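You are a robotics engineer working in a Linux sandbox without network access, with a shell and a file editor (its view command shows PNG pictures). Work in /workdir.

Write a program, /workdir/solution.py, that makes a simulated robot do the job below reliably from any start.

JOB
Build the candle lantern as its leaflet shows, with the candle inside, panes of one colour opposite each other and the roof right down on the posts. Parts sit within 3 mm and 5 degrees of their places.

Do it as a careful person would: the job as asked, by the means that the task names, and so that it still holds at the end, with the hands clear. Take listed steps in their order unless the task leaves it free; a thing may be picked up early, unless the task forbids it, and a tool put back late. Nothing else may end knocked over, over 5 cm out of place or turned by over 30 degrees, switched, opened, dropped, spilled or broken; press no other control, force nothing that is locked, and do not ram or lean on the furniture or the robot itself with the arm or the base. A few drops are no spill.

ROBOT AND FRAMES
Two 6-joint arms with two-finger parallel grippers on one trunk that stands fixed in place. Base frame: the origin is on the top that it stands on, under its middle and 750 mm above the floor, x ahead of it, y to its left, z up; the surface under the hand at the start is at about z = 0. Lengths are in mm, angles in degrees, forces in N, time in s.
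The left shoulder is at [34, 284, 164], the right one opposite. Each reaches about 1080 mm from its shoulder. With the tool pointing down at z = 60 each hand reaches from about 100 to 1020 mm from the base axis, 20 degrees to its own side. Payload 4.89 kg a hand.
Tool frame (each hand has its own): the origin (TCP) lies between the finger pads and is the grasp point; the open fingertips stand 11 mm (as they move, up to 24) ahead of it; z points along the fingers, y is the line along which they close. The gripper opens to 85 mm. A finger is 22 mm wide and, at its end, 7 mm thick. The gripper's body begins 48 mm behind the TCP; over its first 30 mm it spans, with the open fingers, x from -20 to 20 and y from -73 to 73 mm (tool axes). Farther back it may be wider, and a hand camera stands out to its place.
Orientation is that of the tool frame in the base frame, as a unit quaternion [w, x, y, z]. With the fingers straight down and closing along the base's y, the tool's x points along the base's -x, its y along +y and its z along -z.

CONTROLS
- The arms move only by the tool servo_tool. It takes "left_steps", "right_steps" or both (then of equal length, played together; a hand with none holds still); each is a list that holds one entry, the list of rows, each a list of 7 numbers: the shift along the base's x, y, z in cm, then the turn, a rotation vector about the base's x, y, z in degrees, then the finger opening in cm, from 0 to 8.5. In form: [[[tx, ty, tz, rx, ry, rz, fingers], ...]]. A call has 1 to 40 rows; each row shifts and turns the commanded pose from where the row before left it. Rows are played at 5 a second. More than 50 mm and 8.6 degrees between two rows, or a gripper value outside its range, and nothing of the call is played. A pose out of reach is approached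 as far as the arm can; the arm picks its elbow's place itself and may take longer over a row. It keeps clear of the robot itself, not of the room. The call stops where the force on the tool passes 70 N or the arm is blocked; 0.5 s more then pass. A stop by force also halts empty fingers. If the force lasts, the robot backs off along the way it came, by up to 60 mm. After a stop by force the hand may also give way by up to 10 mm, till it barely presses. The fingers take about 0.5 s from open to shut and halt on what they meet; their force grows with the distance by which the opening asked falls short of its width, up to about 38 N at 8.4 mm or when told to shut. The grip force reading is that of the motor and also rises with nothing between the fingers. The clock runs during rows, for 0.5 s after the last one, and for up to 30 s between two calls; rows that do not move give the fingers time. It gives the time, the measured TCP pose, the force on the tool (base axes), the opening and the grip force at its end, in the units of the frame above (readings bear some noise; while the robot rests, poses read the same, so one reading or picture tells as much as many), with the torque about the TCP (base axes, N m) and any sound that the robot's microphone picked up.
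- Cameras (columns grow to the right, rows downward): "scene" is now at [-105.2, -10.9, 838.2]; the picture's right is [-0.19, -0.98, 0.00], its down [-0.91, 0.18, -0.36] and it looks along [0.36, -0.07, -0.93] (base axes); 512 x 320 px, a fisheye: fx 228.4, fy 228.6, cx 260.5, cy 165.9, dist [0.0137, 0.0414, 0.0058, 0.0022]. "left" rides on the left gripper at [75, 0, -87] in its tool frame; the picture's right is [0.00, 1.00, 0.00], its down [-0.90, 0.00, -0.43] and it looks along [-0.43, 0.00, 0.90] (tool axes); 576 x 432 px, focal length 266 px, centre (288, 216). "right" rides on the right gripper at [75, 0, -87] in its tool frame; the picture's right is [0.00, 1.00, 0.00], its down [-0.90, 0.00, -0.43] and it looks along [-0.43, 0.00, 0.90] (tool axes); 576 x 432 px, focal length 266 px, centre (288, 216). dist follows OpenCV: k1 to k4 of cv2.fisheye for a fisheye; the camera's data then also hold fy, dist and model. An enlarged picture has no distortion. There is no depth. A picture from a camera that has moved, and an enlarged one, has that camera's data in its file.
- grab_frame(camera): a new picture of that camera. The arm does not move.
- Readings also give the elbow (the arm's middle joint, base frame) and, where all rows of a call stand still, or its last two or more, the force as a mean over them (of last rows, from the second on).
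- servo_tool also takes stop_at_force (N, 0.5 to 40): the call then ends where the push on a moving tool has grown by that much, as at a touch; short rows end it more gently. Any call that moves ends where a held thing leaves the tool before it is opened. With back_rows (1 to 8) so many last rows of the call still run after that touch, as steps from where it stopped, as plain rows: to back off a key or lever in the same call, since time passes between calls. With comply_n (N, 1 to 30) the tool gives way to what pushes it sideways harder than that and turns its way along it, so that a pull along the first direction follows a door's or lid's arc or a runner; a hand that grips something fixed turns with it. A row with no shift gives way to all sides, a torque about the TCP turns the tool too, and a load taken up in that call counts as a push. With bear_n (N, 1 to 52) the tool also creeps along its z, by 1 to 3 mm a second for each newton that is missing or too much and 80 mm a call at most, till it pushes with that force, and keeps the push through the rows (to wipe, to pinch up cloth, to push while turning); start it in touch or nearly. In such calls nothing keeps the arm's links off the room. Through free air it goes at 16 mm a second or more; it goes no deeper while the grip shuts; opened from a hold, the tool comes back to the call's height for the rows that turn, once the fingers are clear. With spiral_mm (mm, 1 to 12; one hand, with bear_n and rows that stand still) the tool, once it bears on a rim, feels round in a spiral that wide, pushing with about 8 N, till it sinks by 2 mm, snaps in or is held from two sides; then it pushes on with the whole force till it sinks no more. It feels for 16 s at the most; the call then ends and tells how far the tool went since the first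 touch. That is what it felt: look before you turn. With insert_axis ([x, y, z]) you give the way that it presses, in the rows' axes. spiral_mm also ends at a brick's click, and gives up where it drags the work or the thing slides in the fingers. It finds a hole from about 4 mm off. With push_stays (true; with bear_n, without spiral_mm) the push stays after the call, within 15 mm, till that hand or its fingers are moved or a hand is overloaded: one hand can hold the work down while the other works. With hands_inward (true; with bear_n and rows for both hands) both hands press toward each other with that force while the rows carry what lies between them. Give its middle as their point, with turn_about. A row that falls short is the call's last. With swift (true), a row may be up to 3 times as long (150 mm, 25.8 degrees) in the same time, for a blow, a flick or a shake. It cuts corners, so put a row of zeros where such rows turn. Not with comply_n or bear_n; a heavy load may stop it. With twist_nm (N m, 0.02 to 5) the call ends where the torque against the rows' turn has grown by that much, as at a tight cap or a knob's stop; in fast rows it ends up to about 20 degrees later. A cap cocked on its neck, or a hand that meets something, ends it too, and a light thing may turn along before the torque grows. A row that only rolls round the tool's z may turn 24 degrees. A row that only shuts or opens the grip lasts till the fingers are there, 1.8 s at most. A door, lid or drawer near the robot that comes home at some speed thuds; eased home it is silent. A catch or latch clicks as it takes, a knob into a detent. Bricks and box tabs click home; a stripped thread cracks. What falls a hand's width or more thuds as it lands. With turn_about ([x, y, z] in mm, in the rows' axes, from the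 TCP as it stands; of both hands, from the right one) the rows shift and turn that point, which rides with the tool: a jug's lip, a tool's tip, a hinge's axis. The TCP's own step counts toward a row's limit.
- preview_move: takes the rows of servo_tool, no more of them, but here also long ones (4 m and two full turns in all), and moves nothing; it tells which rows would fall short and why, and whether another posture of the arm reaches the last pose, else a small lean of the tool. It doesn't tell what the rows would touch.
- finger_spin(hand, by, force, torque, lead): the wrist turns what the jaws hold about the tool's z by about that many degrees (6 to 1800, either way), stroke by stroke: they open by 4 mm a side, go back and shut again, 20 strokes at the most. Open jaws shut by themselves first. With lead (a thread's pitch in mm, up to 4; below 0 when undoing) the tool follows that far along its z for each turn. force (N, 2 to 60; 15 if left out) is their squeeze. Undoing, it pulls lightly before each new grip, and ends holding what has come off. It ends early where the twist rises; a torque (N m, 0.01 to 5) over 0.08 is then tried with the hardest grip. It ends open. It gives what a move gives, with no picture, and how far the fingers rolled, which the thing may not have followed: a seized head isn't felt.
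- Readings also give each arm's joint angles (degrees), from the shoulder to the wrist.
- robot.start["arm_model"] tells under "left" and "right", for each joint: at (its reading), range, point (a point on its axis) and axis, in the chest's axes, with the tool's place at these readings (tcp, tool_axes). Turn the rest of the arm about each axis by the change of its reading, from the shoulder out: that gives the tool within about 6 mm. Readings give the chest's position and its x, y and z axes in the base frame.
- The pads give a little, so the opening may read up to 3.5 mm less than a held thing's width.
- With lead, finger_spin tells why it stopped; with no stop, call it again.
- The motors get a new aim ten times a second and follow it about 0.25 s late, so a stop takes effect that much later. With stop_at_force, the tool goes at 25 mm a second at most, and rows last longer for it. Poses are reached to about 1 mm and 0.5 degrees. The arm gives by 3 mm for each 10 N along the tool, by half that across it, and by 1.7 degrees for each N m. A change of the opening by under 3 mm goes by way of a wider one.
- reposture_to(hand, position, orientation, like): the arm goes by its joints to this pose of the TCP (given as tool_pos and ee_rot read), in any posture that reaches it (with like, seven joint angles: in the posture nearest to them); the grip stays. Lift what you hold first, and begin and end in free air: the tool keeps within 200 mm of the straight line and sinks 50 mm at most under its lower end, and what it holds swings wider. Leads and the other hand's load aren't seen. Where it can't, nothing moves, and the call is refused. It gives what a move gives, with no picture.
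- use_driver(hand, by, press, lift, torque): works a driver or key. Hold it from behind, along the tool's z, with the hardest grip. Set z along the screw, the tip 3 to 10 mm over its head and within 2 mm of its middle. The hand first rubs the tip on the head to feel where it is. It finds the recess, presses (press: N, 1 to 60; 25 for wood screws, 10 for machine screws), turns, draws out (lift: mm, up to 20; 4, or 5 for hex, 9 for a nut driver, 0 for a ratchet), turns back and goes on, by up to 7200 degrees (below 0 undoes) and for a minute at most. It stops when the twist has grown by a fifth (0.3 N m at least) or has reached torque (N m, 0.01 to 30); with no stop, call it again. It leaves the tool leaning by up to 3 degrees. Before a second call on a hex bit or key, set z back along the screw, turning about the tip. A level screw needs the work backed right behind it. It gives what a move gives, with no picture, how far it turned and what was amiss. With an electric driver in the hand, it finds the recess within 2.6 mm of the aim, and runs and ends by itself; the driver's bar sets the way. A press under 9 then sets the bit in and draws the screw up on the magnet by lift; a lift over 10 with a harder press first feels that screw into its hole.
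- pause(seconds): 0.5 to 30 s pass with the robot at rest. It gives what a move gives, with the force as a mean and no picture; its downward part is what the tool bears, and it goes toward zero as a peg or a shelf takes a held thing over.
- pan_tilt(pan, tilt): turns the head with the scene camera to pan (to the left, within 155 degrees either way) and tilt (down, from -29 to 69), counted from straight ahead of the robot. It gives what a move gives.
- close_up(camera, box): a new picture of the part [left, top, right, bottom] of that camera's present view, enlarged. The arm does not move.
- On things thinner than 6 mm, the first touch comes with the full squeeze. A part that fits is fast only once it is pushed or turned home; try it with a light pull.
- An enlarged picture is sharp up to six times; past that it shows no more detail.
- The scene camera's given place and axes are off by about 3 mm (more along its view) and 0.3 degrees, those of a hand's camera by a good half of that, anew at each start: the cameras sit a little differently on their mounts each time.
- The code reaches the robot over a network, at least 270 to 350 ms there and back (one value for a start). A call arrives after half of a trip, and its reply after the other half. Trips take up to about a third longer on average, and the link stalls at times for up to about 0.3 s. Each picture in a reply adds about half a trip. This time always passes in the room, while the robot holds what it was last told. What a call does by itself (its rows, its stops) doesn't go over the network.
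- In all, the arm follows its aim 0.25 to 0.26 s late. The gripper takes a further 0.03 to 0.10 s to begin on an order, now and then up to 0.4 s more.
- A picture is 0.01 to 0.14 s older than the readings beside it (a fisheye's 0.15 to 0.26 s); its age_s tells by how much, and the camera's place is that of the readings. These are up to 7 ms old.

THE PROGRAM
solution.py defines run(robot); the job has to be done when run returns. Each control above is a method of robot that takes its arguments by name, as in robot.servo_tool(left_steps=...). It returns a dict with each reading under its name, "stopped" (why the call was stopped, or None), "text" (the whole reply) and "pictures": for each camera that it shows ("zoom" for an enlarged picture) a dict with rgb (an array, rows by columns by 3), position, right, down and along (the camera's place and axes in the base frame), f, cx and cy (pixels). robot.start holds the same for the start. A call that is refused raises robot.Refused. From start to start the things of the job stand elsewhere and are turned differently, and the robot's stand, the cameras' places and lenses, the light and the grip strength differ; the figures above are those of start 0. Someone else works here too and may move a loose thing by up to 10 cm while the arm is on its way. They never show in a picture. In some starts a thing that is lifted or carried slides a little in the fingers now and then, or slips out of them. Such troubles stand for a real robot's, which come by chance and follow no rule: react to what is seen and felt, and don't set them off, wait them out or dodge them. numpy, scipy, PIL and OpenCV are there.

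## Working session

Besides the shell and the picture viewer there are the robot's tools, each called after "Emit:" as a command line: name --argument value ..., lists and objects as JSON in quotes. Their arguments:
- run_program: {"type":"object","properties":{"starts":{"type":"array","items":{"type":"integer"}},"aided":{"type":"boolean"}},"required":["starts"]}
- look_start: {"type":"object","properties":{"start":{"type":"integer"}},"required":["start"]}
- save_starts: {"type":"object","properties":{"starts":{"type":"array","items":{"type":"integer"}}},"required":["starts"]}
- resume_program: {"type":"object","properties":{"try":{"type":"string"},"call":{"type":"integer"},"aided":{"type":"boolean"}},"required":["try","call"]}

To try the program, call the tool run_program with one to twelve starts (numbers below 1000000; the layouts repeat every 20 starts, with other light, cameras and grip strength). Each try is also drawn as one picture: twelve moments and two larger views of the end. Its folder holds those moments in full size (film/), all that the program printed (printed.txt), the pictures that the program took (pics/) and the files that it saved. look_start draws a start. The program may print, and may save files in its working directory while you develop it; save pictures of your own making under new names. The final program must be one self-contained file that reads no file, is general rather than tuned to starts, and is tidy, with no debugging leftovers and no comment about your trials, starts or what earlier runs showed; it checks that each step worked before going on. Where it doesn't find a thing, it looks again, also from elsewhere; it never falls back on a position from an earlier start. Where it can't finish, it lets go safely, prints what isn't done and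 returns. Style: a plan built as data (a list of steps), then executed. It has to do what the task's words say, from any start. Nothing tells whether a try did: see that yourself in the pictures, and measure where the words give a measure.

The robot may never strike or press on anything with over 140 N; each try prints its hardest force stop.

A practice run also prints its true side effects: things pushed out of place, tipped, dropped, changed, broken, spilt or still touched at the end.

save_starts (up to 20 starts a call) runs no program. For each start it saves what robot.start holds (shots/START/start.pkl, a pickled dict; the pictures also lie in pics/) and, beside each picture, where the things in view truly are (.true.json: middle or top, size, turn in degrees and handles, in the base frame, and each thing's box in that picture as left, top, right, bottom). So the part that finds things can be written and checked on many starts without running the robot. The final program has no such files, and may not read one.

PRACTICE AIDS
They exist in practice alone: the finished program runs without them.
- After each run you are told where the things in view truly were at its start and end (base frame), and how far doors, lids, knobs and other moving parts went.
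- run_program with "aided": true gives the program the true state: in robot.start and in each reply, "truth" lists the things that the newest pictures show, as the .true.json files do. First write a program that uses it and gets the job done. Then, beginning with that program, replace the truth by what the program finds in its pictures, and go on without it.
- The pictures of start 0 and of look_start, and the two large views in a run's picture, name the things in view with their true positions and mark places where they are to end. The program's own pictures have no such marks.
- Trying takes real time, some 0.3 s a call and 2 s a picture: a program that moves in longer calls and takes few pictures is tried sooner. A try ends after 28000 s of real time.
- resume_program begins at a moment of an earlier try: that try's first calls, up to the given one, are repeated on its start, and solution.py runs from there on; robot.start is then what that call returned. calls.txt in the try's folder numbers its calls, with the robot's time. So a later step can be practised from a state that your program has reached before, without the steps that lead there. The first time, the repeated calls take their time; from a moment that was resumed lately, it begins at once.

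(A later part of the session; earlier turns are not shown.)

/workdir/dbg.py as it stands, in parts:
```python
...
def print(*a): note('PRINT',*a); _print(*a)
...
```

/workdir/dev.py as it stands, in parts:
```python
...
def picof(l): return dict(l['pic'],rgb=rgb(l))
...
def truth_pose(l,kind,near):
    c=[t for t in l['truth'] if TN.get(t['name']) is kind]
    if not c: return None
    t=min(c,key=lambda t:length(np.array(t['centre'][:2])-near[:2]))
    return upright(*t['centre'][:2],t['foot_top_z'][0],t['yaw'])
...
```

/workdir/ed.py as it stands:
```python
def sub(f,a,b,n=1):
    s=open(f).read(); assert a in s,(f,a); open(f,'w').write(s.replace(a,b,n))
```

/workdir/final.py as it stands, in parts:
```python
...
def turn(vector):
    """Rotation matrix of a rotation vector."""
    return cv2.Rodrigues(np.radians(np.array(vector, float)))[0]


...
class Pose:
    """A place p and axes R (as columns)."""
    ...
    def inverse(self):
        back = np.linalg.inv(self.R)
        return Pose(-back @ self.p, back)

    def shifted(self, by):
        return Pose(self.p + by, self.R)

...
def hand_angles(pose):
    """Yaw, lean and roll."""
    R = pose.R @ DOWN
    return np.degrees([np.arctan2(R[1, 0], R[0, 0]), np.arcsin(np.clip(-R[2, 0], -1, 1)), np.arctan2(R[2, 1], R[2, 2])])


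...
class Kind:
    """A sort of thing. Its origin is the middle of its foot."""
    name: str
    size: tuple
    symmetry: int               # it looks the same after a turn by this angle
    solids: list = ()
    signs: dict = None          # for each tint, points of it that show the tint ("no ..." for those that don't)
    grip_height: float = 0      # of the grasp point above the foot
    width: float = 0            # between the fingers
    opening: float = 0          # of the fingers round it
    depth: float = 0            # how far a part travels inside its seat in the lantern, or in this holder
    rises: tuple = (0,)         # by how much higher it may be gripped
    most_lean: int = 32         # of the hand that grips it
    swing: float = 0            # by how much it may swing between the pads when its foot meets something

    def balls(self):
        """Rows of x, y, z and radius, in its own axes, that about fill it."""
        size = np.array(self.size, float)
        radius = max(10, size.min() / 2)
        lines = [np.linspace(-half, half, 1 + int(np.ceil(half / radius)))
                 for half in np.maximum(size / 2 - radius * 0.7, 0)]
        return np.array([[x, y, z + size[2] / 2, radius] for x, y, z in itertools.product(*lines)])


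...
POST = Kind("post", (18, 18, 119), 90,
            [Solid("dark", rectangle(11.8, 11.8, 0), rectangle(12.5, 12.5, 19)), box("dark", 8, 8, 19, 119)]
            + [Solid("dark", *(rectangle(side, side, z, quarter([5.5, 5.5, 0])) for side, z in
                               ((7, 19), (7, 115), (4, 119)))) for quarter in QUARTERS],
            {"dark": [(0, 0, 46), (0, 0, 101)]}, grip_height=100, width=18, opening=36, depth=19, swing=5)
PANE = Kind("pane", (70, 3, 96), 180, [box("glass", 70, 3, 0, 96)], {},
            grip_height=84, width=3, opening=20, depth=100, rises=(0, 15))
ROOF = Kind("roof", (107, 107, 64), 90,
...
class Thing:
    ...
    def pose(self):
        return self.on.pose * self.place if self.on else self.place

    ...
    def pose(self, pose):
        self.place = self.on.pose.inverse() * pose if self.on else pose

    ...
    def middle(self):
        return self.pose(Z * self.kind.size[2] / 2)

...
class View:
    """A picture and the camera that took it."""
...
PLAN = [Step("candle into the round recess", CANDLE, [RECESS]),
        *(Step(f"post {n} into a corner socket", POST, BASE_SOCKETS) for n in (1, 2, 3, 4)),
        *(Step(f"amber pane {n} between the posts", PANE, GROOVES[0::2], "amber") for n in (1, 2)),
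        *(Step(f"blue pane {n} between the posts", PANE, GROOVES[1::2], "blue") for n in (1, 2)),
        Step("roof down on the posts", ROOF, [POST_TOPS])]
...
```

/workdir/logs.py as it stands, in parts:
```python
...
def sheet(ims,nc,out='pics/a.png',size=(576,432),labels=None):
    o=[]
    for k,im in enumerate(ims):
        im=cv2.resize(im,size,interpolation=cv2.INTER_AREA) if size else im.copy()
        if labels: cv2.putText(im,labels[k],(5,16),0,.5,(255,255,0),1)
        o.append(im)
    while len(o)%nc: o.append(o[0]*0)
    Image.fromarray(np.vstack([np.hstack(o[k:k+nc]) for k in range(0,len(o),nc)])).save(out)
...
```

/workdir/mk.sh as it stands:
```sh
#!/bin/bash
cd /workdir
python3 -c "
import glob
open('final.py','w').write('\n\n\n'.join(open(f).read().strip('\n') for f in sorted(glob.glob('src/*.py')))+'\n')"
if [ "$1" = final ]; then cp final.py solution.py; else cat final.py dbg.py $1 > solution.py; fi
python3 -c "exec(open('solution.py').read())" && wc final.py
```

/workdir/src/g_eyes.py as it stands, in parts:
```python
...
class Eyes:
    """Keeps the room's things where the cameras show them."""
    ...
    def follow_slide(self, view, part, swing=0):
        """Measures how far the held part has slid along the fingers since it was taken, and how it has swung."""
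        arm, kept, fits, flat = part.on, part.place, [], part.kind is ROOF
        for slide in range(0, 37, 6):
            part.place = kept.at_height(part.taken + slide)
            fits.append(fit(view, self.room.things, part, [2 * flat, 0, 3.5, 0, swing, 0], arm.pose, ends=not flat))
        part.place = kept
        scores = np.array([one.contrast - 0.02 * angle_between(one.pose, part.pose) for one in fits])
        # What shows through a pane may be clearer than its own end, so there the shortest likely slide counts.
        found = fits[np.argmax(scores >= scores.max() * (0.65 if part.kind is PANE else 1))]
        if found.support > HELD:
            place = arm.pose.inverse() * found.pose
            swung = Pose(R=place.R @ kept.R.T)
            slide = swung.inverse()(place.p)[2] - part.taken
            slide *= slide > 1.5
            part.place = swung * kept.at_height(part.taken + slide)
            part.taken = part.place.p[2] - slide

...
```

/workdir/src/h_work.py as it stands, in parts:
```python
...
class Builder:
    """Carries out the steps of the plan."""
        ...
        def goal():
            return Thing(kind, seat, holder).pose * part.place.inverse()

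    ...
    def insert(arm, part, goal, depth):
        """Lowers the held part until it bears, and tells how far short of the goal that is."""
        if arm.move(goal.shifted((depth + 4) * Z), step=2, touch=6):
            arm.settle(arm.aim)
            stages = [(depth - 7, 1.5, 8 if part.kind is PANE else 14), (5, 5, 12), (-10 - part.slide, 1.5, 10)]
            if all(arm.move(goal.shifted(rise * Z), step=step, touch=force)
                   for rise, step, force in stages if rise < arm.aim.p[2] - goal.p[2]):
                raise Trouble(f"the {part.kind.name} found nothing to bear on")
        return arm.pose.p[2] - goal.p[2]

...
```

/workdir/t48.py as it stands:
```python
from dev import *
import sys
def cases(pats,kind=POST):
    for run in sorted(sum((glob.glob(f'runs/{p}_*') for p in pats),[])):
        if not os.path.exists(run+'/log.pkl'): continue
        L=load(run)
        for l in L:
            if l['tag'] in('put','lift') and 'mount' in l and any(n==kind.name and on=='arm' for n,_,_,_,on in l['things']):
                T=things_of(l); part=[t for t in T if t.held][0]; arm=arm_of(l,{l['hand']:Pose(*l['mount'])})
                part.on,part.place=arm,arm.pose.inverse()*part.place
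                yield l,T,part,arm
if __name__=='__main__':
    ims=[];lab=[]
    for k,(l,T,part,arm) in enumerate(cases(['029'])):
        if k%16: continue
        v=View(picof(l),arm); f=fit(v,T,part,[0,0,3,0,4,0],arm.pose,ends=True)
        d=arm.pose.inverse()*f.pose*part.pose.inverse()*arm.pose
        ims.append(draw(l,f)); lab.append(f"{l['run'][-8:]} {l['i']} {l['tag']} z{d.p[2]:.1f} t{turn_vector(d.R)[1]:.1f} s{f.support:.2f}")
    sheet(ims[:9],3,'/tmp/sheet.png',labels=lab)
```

```bash
cd /workdir && cat > t55.py <<'E'
from t48 import *
for run in ('048_start1031','048_start202','048_start205'):
    place=None; out=[]
    for l,T,part,arm in cases([run[:3]]):
        if l['run']!=run or l['i']>48: continue
        if place is None: place,taken=part.place,part.place.p[2]
        part.place,part.taken=place,taken
        eyes=Eyes(types.SimpleNamespace(things=T,robot=None)); eyes.follow_slide(View(picof(l),arm),part,5*(arm.pose.p[2]>200))
        place,taken=part.place,part.taken; tp=truth_pose(l,POST,part.pose.p)
        out.append(f"{l['i']}:{abs(np.linalg.det(place.R)-1):.0e}/{part.middle[2]-59.5-tp.p[2]:+.0f}")
    print(run,' '.join(out[-12:]))
E
echo before; python3 t55.py
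cat > /tmp/e.py <<'E'
from ed import sub
sub('src/g_eyes.py','Pose(R=place.R @ kept.R.T)','Pose(R=(place * kept.inverse()).R)')
E
PYTHONPATH=. python3 /tmp/e.py; echo after; python3 t55.py
```

```text
before
048_start1031 12:0e+00/-1
048_start202 12:1e-15/-0
048_start205 12:4e-16/+0
after
048_start1031 12:0e+00/-1
048_start202 12:4e-16/-0
048_start205 12:3e-16/+0
```

```bash
cd /workdir && sed -i "s/if l\['tag'\] in('put','lift') and/if l['tag'] in('put','lift','') and/" t48.py && echo after; python3 t55.py; sed -i 's/Pose(R=(place \* kept.inverse()).R)/Pose(R=place.R @ kept.R.T)/' src/g_eyes.py; echo before; python3 t55.py; sed -i 's/Pose(R=place.R @ kept.R.T)/Pose(R=(place * kept.inverse()).R)/' src/g_eyes.py; grep -n 'swung =' src/g_eyes.py
```

```text
after
048_start1031 34:2e-15/-1 35:1e-15/-1 36:1e-15/-1 37:1e-15/-1 38:1e-15/-1 39:2e-15/-1 40:2e-15/-1 41:3e-15/-1 42:2e-15/-1 43:2e-15/-0 44:2e-15/-1 48:2e-15/-1
048_start202 34:3e-15/+0 35:3e-15/+1 36:3e-15/+0 37:2e-15/+0 38:2e-15/+1 39:2e-15/+0 40:2e-15/+0 41:2e-15/+0 42:2e-15/-0 43:2e-15/-0 44:2e-15/+0 48:1e-15/-3
048_start205 37:1e-15/-0 38:9e-16/-1 39:1e-15/-0 40:4e-16/-1 41:9e-16/-0 42:1e-15/-1 43:2e-15/-1 44:2e-15/-1 45:2e-15/-1 46:2e-15/-1 47:2e-15/-1 48:1e-15/-0
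before
048_start1031 34:3e-06/-1 35:9e-06/-1 36:3e-05/-1 37:8e-05/-1 38:2e-04/-1 39:7e-04/-1 40:2e-03/-1 41:6e-03/-1 42:2e-02/-6 43:6e-02/-11 44:2e-01/-18 48:2e-01/-18
048_start202 34:3e-05/+0 35:1e-04/+1 36:3e-04/+0 37:9e-04/+0 38:3e-03/+1 39:8e-03/+0 40:2e-02/+1 41:7e-02/+1 42:7e-02/+1 43:2e-01/-22 44:2e-01/-22 48:2e-01/-21
048_start205 37:3e-04/-0 38:9e-04/-1 39:3e-03/-0 40:8e-03/-1 41:2e-02/-0 42:7e-02/-1 43:7e-02/-1 44:2e-01/-32 45:2e-01/-32 46:2e-01/-32 47:2e-01/-32 48:2e-01/-32
128:            swung = Pose(R=(place * kept.inverse()).R)
```

```bash
cd /workdir && cat > /tmp/e.py <<'E'
from ed import sub
sub('src/b_kit.py','''    swing: float = 0 ''','''    press: float = 14           # N, with which it is tried at its seat's rim
    swing: float = 0 ''')
sub('src/b_kit.py','''width=18, opening=36, depth=19, swing=5)''','''width=18, opening=36, depth=19, press=10, swing=5)''')
sub('src/b_kit.py','''depth=100, rises=(0, 15))''','''depth=100, rises=(0, 15), press=8)''')
sub('src/h_work.py','''(depth - 7, 1.5, 8 if part.kind is PANE else 14)''','''(depth - 7, 1.5, part.kind.press)''')
E
PYTHONPATH=. python3 /tmp/e.py
cat > x_rim2.py <<'E'
# test: posts are made to meet the socket's rim
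PLAN[:] = PLAN[1:5]
MISS={'post 1':[(3,0),(3,0)],'post 2':[(-4,0),(-5,0),(-3,0),(-4,0),(-4,0),(-7,0),(-2,0)],'post 3':[(-2.5,0),(-4,0),(0,3)],'post 4':[(0,-3)]}
_ins=Builder.insert
def ins(arm,part,goal,depth):
    m=MISS[CTX['step'][:6]]
    if m: goal=goal.shifted(turn(Z*hand_angles(goal)[0])@[*m.pop(0),0])
    return _ins(arm,part,goal,depth)
Builder.insert=staticmethod(ins)
E
./mk.sh x_rim2.py; awk 'length>120' final.py
```

```text
 1402  8672 70536 final.py
```

Emit:
run_program --starts '[1031,202,205,143]' --aided true

```text
start 1031: the program ran to its end; ended at 785 s after 469 calls; force stops 0; side effects: none; picture: runs/049_start1031/film.png
truly, at the start (base frame, mm): lantern base middle [219.0, -89.0, 14.0], turned -140.0 degrees; lantern post middle [355.0, 76.0, 69.0], turned -93.0 degrees; lantern post middle [358.0, 136.0, 69.0], turned -93.0 degrees; lantern post middle [298.0, 140.0, 69.0], turned -93.0 degrees; lantern post middle [295.0, 80.0, 69.0], turned -93.0 degrees; lantern pane middle [226.0, -261.0, 56.0], turned -89.0 degrees; lantern pane middle [274.0, -260.0, 56.0], turned -89.0 degrees; lantern pane middle [370.0, -258.0, 56.0], turned -89.0 degrees; lantern pane middle [322.0, -259.0, 56.0], turned -89.0 degrees; lantern candle middle [119.0, -227.0, 28.0], turned -38.0 degrees; lantern roof middle [170.0, 167.0, 32.0], turned -106.0 degrees; lantern leaflet middle [516.0, -86.0, 133.0], turned -88.0 degrees; pane block middle [298.0, -260.0, 13.0], turned -89.0 degrees; post block middle [327.0, 108.0, 14.0], turned -93.0 degrees
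truly, at the end (base frame, mm): lantern base middle [219.0, -89.0, 14.0], turned -140.0 degrees; lantern post middle [214.0, -146.0, 69.0], turned -140.0 degrees; lantern post middle [162.0, -84.0, 69.0], turned -140.0 degrees; lantern post middle [224.0, -33.0, 69.0], turned -140.0 degrees; lantern post middle [275.0, -94.0, 69.0], turned -140.0 degrees; lantern pane middle [226.0, -261.0, 56.0], turned -89.0 degrees; lantern pane middle [274.0, -260.0, 56.0], turned -89.0 degrees; lantern pane middle [370.0, -258.0, 56.0], turned -89.0 degrees; lantern pane middle [322.0, -259.0, 56.0], turned -89.0 degrees; lantern candle middle [119.0, -227.0, 28.0], turned -38.0 degrees; lantern roof middle [170.0, 167.0, 32.0], turned -106.0 degrees; wick rod middle [319.0, 366.0, 71.0], turned 90.0 degrees; wick rod middle [317.0, 422.0, 71.0], turned 90.0 degrees; wick rod middle [263.0, 368.0, 71.0], turned 90.0 degrees; lantern leaflet middle [516.0, -86.0, 133.0], turned -88.0 degrees; wick rod middle [261.0, 422.0, 71.0], turned 90.0 degrees
post 2 into a corner socket: the post does not go into its seat
The lantern is built.

start 202: the program ran to its end; ended at 735 s after 438 calls; force stops 0; side effects: none; picture: runs/049_start202/film.png
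truly, at the start (base frame, mm): lantern base middle [387.0, -57.0, 14.0], turned 111.0 degrees; lantern post middle [402.0, 104.0, 69.0], turned -80.0 degrees; lantern post middle [392.0, 163.0, 69.0], turned -80.0 degrees; lantern post middle [333.0, 153.0, 69.0], turned -80.0 degrees; lantern post middle [343.0, 94.0, 69.0], turned -80.0 degrees; lantern pane middle [310.0, -305.0, 56.0], turned -116.0 degrees; lantern pane middle [354.0, -326.0, 56.0], turned -116.0 degrees; lantern pane middle [440.0, -367.0, 56.0], turned -116.0 degrees; lantern pane middle [397.0, -346.0, 56.0], turned -116.0 degrees; lantern candle middle [200.0, -170.0, 28.0], turned 65.0 degrees; lantern roof middle [174.0, 33.0, 32.0], turned 38.0 degrees; lantern leaflet middle [610.0, -52.0, 133.0], turned -88.0 degrees; post block middle [367.0, 129.0, 14.0], turned -80.0 degrees; pane block middle [375.0, -336.0, 13.0], turned -116.0 degrees; wick rod middle [419.0, 316.0, 71.0], turned 90.0 degrees; wick rod middle [363.0, 318.0, 71.0], turned 90.0 degrees
truly, at the end (base frame, mm): lantern base middle [387.0, -57.0, 14.0], turned 111.0 degrees; lantern post middle [439.0, -80.0, 69.0], turned -69.0 degrees; lantern post middle [410.0, -5.0, 69.0], turned -70.0 degrees; lantern post middle [335.0, -34.0, 69.0], turned -70.0 degrees; lantern post middle [364.0, -109.0, 69.0], turned -69.0 degrees; lantern pane middle [310.0, -305.0, 56.0], turned -116.0 degrees; lantern pane middle [354.0, -326.0, 56.0], turned -116.0 degrees; lantern pane middle [440.0, -367.0, 56.0], turned -116.0 degrees; lantern pane middle [397.0, -346.0, 56.0], turned -116.0 degrees; lantern candle middle [200.0, -170.0, 28.0], turned 65.0 degrees; lantern roof middle [174.0, 33.0, 32.0], turned 38.0 degrees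; wick rod middle [419.0, 316.0, 71.0], turned 90.0 degrees; wick rod middle [417.0, 372.0, 71.0], turned 90.0 degrees; wick rod middle [363.0, 318.0, 71.0], turned 90.0 degrees; wick rod middle [361.0, 372.0, 71.0], turned 90.0 degrees; rod block middle [390.0, 345.0, 20.0], turned -90.0 degrees
post 2 into a corner socket: the post does not go into its seat
The lantern is built.

start 205: the program ran to its end; ended at 707 s after 444 calls; force stops 0; side effects: none; picture: runs/049_start205/film.png
truly, at the start (base frame, mm): lantern base middle [402.0, -76.0, 14.0], turned -9.0 degrees; lantern post middle [401.0, 164.0, 69.0], turned -127.0 degrees; lantern post middle [437.0, 212.0, 69.0], turned -127.0 degrees; lantern post middle [388.0, 248.0, 69.0], turned -127.0 degrees; lantern post middle [353.0, 200.0, 69.0], turned -127.0 degrees; lantern pane middle [273.0, -253.0, 56.0], turned -78.0 degrees; lantern pane middle [320.0, -243.0, 56.0], turned -78.0 degrees; lantern pane middle [414.0, -223.0, 56.0], turned -78.0 degrees; lantern pane middle [367.0, -233.0, 56.0], turned -78.0 degrees; lantern candle middle [166.0, -104.0, 28.0], turned -80.0 degrees; lantern roof middle [102.0, 112.0, 32.0], turned -1.0 degrees; lantern leaflet middle [587.0, -10.0, 133.0], turned -91.0 degrees; post block middle [395.0, 206.0, 14.0], turned -127.0 degrees; pane block middle [343.0, -238.0, 13.0], turned -78.0 degrees
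truly, at the end (base frame, mm): lantern base middle [402.0, -76.0, 14.0], turned -9.0 degrees; lantern post middle [356.0, -109.0, 69.0], turned -99.0 degrees; lantern post middle [434.0, -122.0, 69.0], turned -99.0 degrees; lantern post middle [448.0, -43.0, 69.0], turned -99.0 degrees; lantern post middle [369.0, -30.0, 69.0], turned -99.0 degrees; lantern pane middle [273.0, -253.0, 56.0], turned -78.0 degrees; lantern pane middle [320.0, -243.0, 56.0], turned -78.0 degrees; lantern pane middle [414.0, -223.0, 56.0], turned -78.0 degrees; lantern pane middle [367.0, -233.0, 56.0], turned -78.0 degrees; lantern candle middle [166.0, -104.0, 28.0], turned -80.0 degrees; lantern roof middle [102.0, 112.0, 32.0], turned -1.0 degrees; wick rod middle [369.0, 416.0, 71.0], turned 90.0 degrees; wick rod middle [313.0, 418.0, 71.0], turned 90.0 degrees; wick rod middle [367.0, 472.0, 71.0], turned 90.0 degrees; wick rod middle [311.0, 472.0, 71.0], turned 90.0 degrees; post block middle [394.0, 206.0, 14.0], turned -127.0 degrees
post 2 into a corner socket: the post does not go into its seat
The lantern is built.

start 143: the program ran to its end; ended at 727 s after 458 calls; force stops 0; side effects: none; picture: runs/049_start143/film.png
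truly, at the start (base frame, mm): lantern base middle [170.0, 19.0, 14.0], turned 77.0 degrees; lantern post middle [348.0, 179.0, 69.0], turned -85.0 degrees; lantern post middle [343.0, 239.0, 69.0], turned -85.0 degrees; lantern post middle [283.0, 234.0, 69.0], turned -85.0 degrees; lantern post middle [288.0, 174.0, 69.0], turned -85.0 degrees; lantern pane middle [171.0, -254.0, 56.0], turned -69.0 degrees; lantern pane middle [216.0, -236.0, 56.0], turned -69.0 degrees; lantern pane middle [305.0, -202.0, 56.0], turned -69.0 degrees; lantern pane middle [261.0, -219.0, 56.0], turned -69.0 degrees; lantern candle middle [51.0, -165.0, 28.0], turned 172.0 degrees; lantern roof middle [174.0, 211.0, 32.0], turned 80.0 degrees; lantern leaflet middle [463.0, -86.0, 133.0], turned -91.0 degrees; post block middle [315.0, 206.0, 14.0], turned -85.0 degrees; pane block middle [238.0, -228.0, 13.0], turned -69.0 degrees; taper rack leaflet middle [489.0, 670.0, 133.0], turned -90.0 degrees; rod block middle [240.0, 445.0, 20.0], turned -90.0 degrees
truly, at the end (base frame, mm): lantern base middle [170.0, 19.0, 14.0], turned 77.0 degrees; lantern post middle [140.0, 67.0, 69.0], turned -103.0 degrees; lantern post middle [218.0, 49.0, 69.0], turned -103.0 degrees; lantern post middle [121.0, -10.0, 69.0], turned -104.0 degrees; lantern post middle [199.0, -29.0, 69.0], turned -104.0 degrees; lantern pane middle [171.0, -254.0, 56.0], turned -69.0 degrees; lantern pane middle [216.0, -236.0, 56.0], turned -69.0 degrees; lantern pane middle [305.0, -202.0, 56.0], turned -69.0 degrees; lantern pane middle [261.0, -219.0, 56.0], turned -69.0 degrees; lantern candle middle [51.0, -165.0, 28.0], turned 172.0 degrees; lantern roof middle [174.0, 211.0, 32.0], turned 80.0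 degrees; wick rod middle [269.0, 416.0, 71.0], turned 90.0 degrees; lantern leaflet middle [463.0, -86.0, 133.0], turned -91.0 degrees; wick rod middle [267.0, 472.0, 71.0], turned 90.0 degrees; wick rod middle [213.0, 418.0, 71.0], turned 90.0 degrees; post block middle [315.0, 206.0, 14.0], turned -85.0 degrees
post 2 into a corner socket: the post does not go into its seat
The lantern is built.
```

```bash
cd /workdir && ./mk.sh final; python3 - <<'E'
import re,glob
for f in sorted(glob.glob('runs/049_*/notes.txt')):
    out=[]
    for n in open(f):
        if 'TAKE' in n: out.append('\n  TAKE')
        elif ' slide ' in n: 
            m=re.search(r'lean (\S+) true \[([^\]]*)\] tilt (\d+)',n); t=m.group(2).split() if m else None
            if m: last=f"L{m.group(1)}/t{m.group(3)}/x{float(t[0]):+.1f}z{float(t[2]):+.1f}"
        elif 'JAM' in n: out.append('J:'+last)
        elif ' insert' in n: out.append('IN:'+last)
    print(f,' '.join(out))
E
ls runs/042_start1024/pics | grep png | tail -8; ls runs/042_start1033/pics | grep png | tail -22 | tr '\n' ' '
```

```text
 1402  8672 70536 final.py
runs/049_start1031/notes.txt 
  TAKE J:L1/t0/x+0.3z+0.2 J:L0/t0/x-0.3z-0.4 IN:L0/t0/x-0.6z+0.3 
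  TAKE J:L0/t0/x-0.6z-0.5 J:L0/t0/x-0.6z-0.2 J:L-1/t0/x-0.9z-0.6 J:L-2/t1/x-1.0z+0.1 J:L-2/t1/x-1.0z-0.4 J:L-3/t0/x-1.6z-0.6 J:L-3/t1/x-1.4z-0.8 IN:L-3/t1/x-1.7z-0.8 
  TAKE IN:L0/t0/x-0.6z-0.1 
  TAKE J:L0/t0/x+0.1z+0.1 J:L0/t0/x-0.1z-0.7 J:L-1/t0/x+0.3z-0.4 IN:L0/t0/x-0.1z-0.5 
  TAKE J:L0/t0/x+0.2z+0.3 IN:L0/t0/x-0.2z-0.5
runs/049_start143/notes.txt 
  TAKE J:L0/t1/x+0.5z-0.1 J:L-1/t1/x+0.5z-0.0 IN:L0/t0/x+0.4z-0.2 
  TAKE J:L0/t0/x+0.6z+0.2 J:L-1/t0/x+0.8z-0.4 J:L-1/t0/x+0.8z+0.5 J:L-1/t0/x+1.0z-0.1 J:L-2/t0/x+0.3z+0.8 J:L-2/t0/x+0.1z+0.9 J:L-2/t1/x-0.4z+1.1 IN:L-3/t1/x-0.2z+2.5 
  TAKE IN:L0/t0/x+0.9z-0.3 
  TAKE J:L0/t0/x+0.4z+1.5 J:L0/t1/x+0.3z+1.2 J:L-1/t0/x-0.1z+2.0 IN:L-1/t0/x-0.3z+2.4 
  TAKE J:L0/t1/x+0.4z-0.1 IN:L0/t0/x+0.5z+0.4
runs/049_start202/notes.txt 
  TAKE J:L0/t0/x+0.6z+0.0 J:L0/t0/x+0.0z-0.3 IN:L0/t0/x-0.0z-0.5 
  TAKE J:L0/t0/x-0.2z-0.5 J:L0/t0/x-0.3z-0.2 J:L0/t0/x-0.7z+0.4 J:L0/t1/x-0.3z+2.0 J:L0/t0/x-0.6z+1.6 J:L0/t0/x-0.4z+1.6 J:L0/t1/x-0.7z+4.5 IN:L-1/t0/x-0.7z+4.2 
  TAKE IN:L0/t1/x+0.0z+0.2 
  TAKE J:L0/t0/x+1.0z+0.3 IN:L-1/t0/x+0.7z+0.3 
  TAKE J:L0/t0/x-0.2z+0.2 IN:L0/t0/x-0.6z-0.1
runs/049_start205/notes.txt 
  TAKE IN:L0/t1/x-0.1z-0.1 
  TAKE J:L0/t0/x-0.0z+0.0 J:L-1/t0/x-0.1z+0.2 J:L-1/t0/x-0.1z+0.1 J:L-2/t0/x+0.0z+0.3 J:L-3/t0/x+0.2z-0.6 J:L-3/t0/x-0.8z-0.6 J:L-3/t1/x-0.6z+0.2 IN:L-4/t1/x-0.5z-0.9 
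  TAKE IN:L1/t0/x+0.8z+0.1 
  TAKE J:L0/t1/x+0.1z+0.2 J:L0/t0/x-0.5z+0.0 J:L-1/t1/x+0.0z-0.1 IN:L-1/t1/x-0.6z-0.2 
  TAKE J:L0/t1/x-0.4z+0.1 J:L0/t0/x-0.1z-0.5 IN:L0/t0/x-0.6z-0.4
446_zoom.png
451_zoom.png
455_zoom.png
460_zoom.png
463_zoom.png
468_zoom.png
472_zoom.png
485_zoom.png
436_zoom.png 442_zoom.png 447_zoom.png 452_zoom.png 455_zoom.png 460_zoom.png 466_zoom.png 479_zoom.png 484_zoom.png 490_zoom.png 495_zoom.png 498_zoom.png 510_left.png 511_right.png 512_zoom.png 518_zoom.png 521_zoom.png 526_zoom.png 529_zoom.png 534_zoom.png 538_zoom.png 551_zoom.png 
```

```bash
cd /workdir && cat > /tmp/colours.py <<'E'
import sys,glob,json
from PIL import Image, ImageDraw
runs=sorted(sum((glob.glob(f'runs/{p}_start*') for p in sys.argv[1:]),[]))
W,H=400,300; im=Image.new('RGB',(W*4,H*((len(runs)+3)//4)))
for i,r in enumerate(runs):
    L=[l.split()[-1] for l in open(r+'/calls.txt')]
    pics=sorted(glob.glob(r+'/pics/*_zoom.png'),key=lambda f:int(f.split('/')[-1].split('_')[0]))
    # a check is the look that follows "preview, move" right after a release; take the last one before the roof's
    s=''.join({'preview_move':'p','servo_tool':'s','close_up':'C'}.get(x,'o') for x in L)
    import re
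    idx=[s[:m.end()].count('C')-1 for m in re.finditer(r's{5,}p+s?C',s)]
    k=idx[8] if len(idx)==10 else idx[-2]
    p=Image.open(pics[k]).convert('RGB').resize((W,H)).point(lambda v:int(255*(v/255)**0.7))
    ImageDraw.Draw(p).text((4,4),f"{r[-4:]} {pics[k].split('/')[-1][:3]} of {len(idx)}",fill=(255,255,0)); im.paste(p,(W*(i%4),H*(i//4)))
im.save('/tmp/sheet.png')
E
python3 /tmp/colours.py 042
```

```text
(no output)
```

View /tmp/sheet.png

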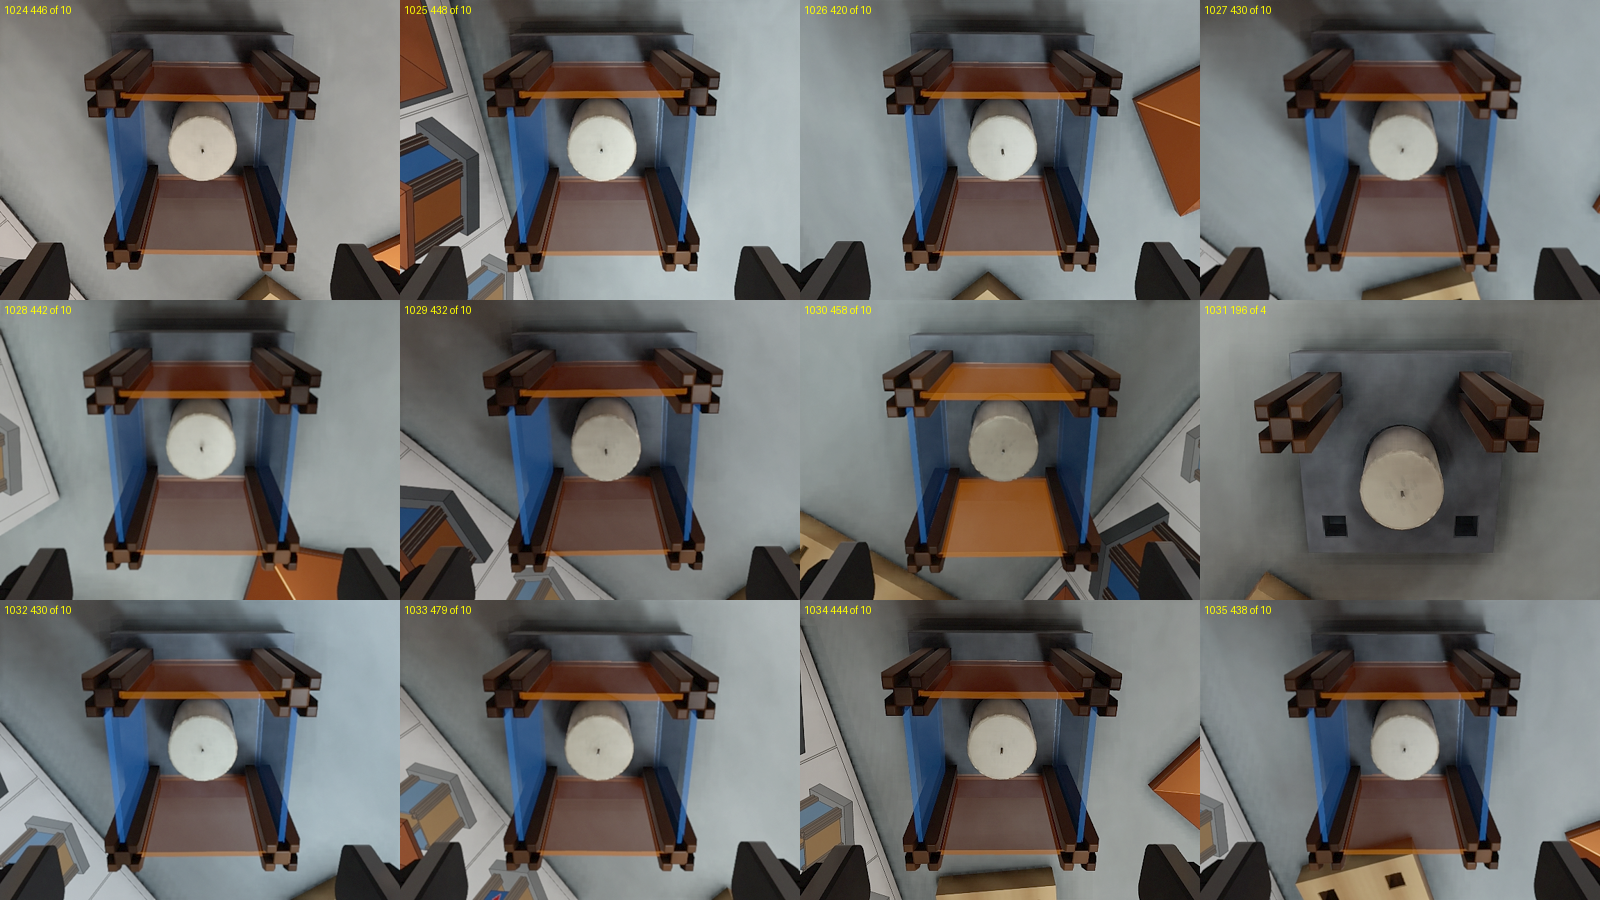

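```bash
cd /workdir && ./mk.sh final && md5sum solution.py && cp solution.py /tmp/solution_050.py && rm -rf /tmp/src_050 && cp -r src /tmp/src_050 && diff /tmp/solution_042.py solution.py | grep '^>' | cut -c1-130
```

```text
 1402  8672 70536 final.py
e657c3ce2d5ba6929a535d0c09344726  solution.py
>     press: float = 14           # N, with which it is tried at its seat's rim
>     swing: float = 0            # by how much it may swing between the pads when its foot meets something
>             [Solid("dark", rectangle(11.8, 11.8, 0), rectangle(12.5, 12.5, 19)), box("dark", 8, 8, 19, 119)]
>             {"dark": [(0, 0, 46), (0, 0, 101)]}, grip_height=100, width=18, opening=36, depth=19, press=10, swing=5)
>             grip_height=84, width=3, opening=20, depth=100, rises=(0, 15), press=8)
>     def follow_slide(self, view, part, swing=0):
>         """Measures how far the held part has slid along the fingers since it was taken, and how it has swung."""
>             fits.append(fit(view, self.room.things, part, [2 * flat, 0, 3.5, 0, swing, 0], arm.pose, ends=not flat))
>         part.place = kept
>         scores = np.array([one.contrast - 0.02 * angle_between(one.pose, part.pose) for one in fits])
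>         found = fits[np.argmax(scores >= scores.max() * (0.65 if part.kind is PANE else 1))]
>         if found.support > HELD:
>             place = arm.pose.inverse() * found.pose
>             swung = Pose(R=(place * kept.inverse()).R)
>             slide = swung.inverse()(place.p)[2] - part.taken
>             slide *= slide > 1.5
>             part.place = swung * kept.at_height(part.taken + slide)
>             part.taken = part.place.p[2] - slide
>     def inspect(self, arm, part, *in_sight, sideways=False, swing=0):
>         if sideways:
>             self.eyes.follow_shift(view, part)
>         else:
>             self.eyes.follow_slide(view, part, swing)
>             if kind.swing or not any(probe):        # a swing shows only from high up, with the foot clear of its seat
>                 self.room.rise(arm, height)
>                 part.chances[holder, seat] = 1
>                 self.room.travel(arm, self.room.above(arm, goal().shifted(FIRST_LIFT * Z), height))
>                 self.inspect(arm, part, *in_sight, swing=kind.swing)
>             self.inspect(arm, part, *in_sight, sideways=any(probe) and not kind.swing)
>             stages = [(depth - 7, 1.5, part.kind.press), (5, 5, 12), (-10 - part.slide, 1.5, 10)]
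```

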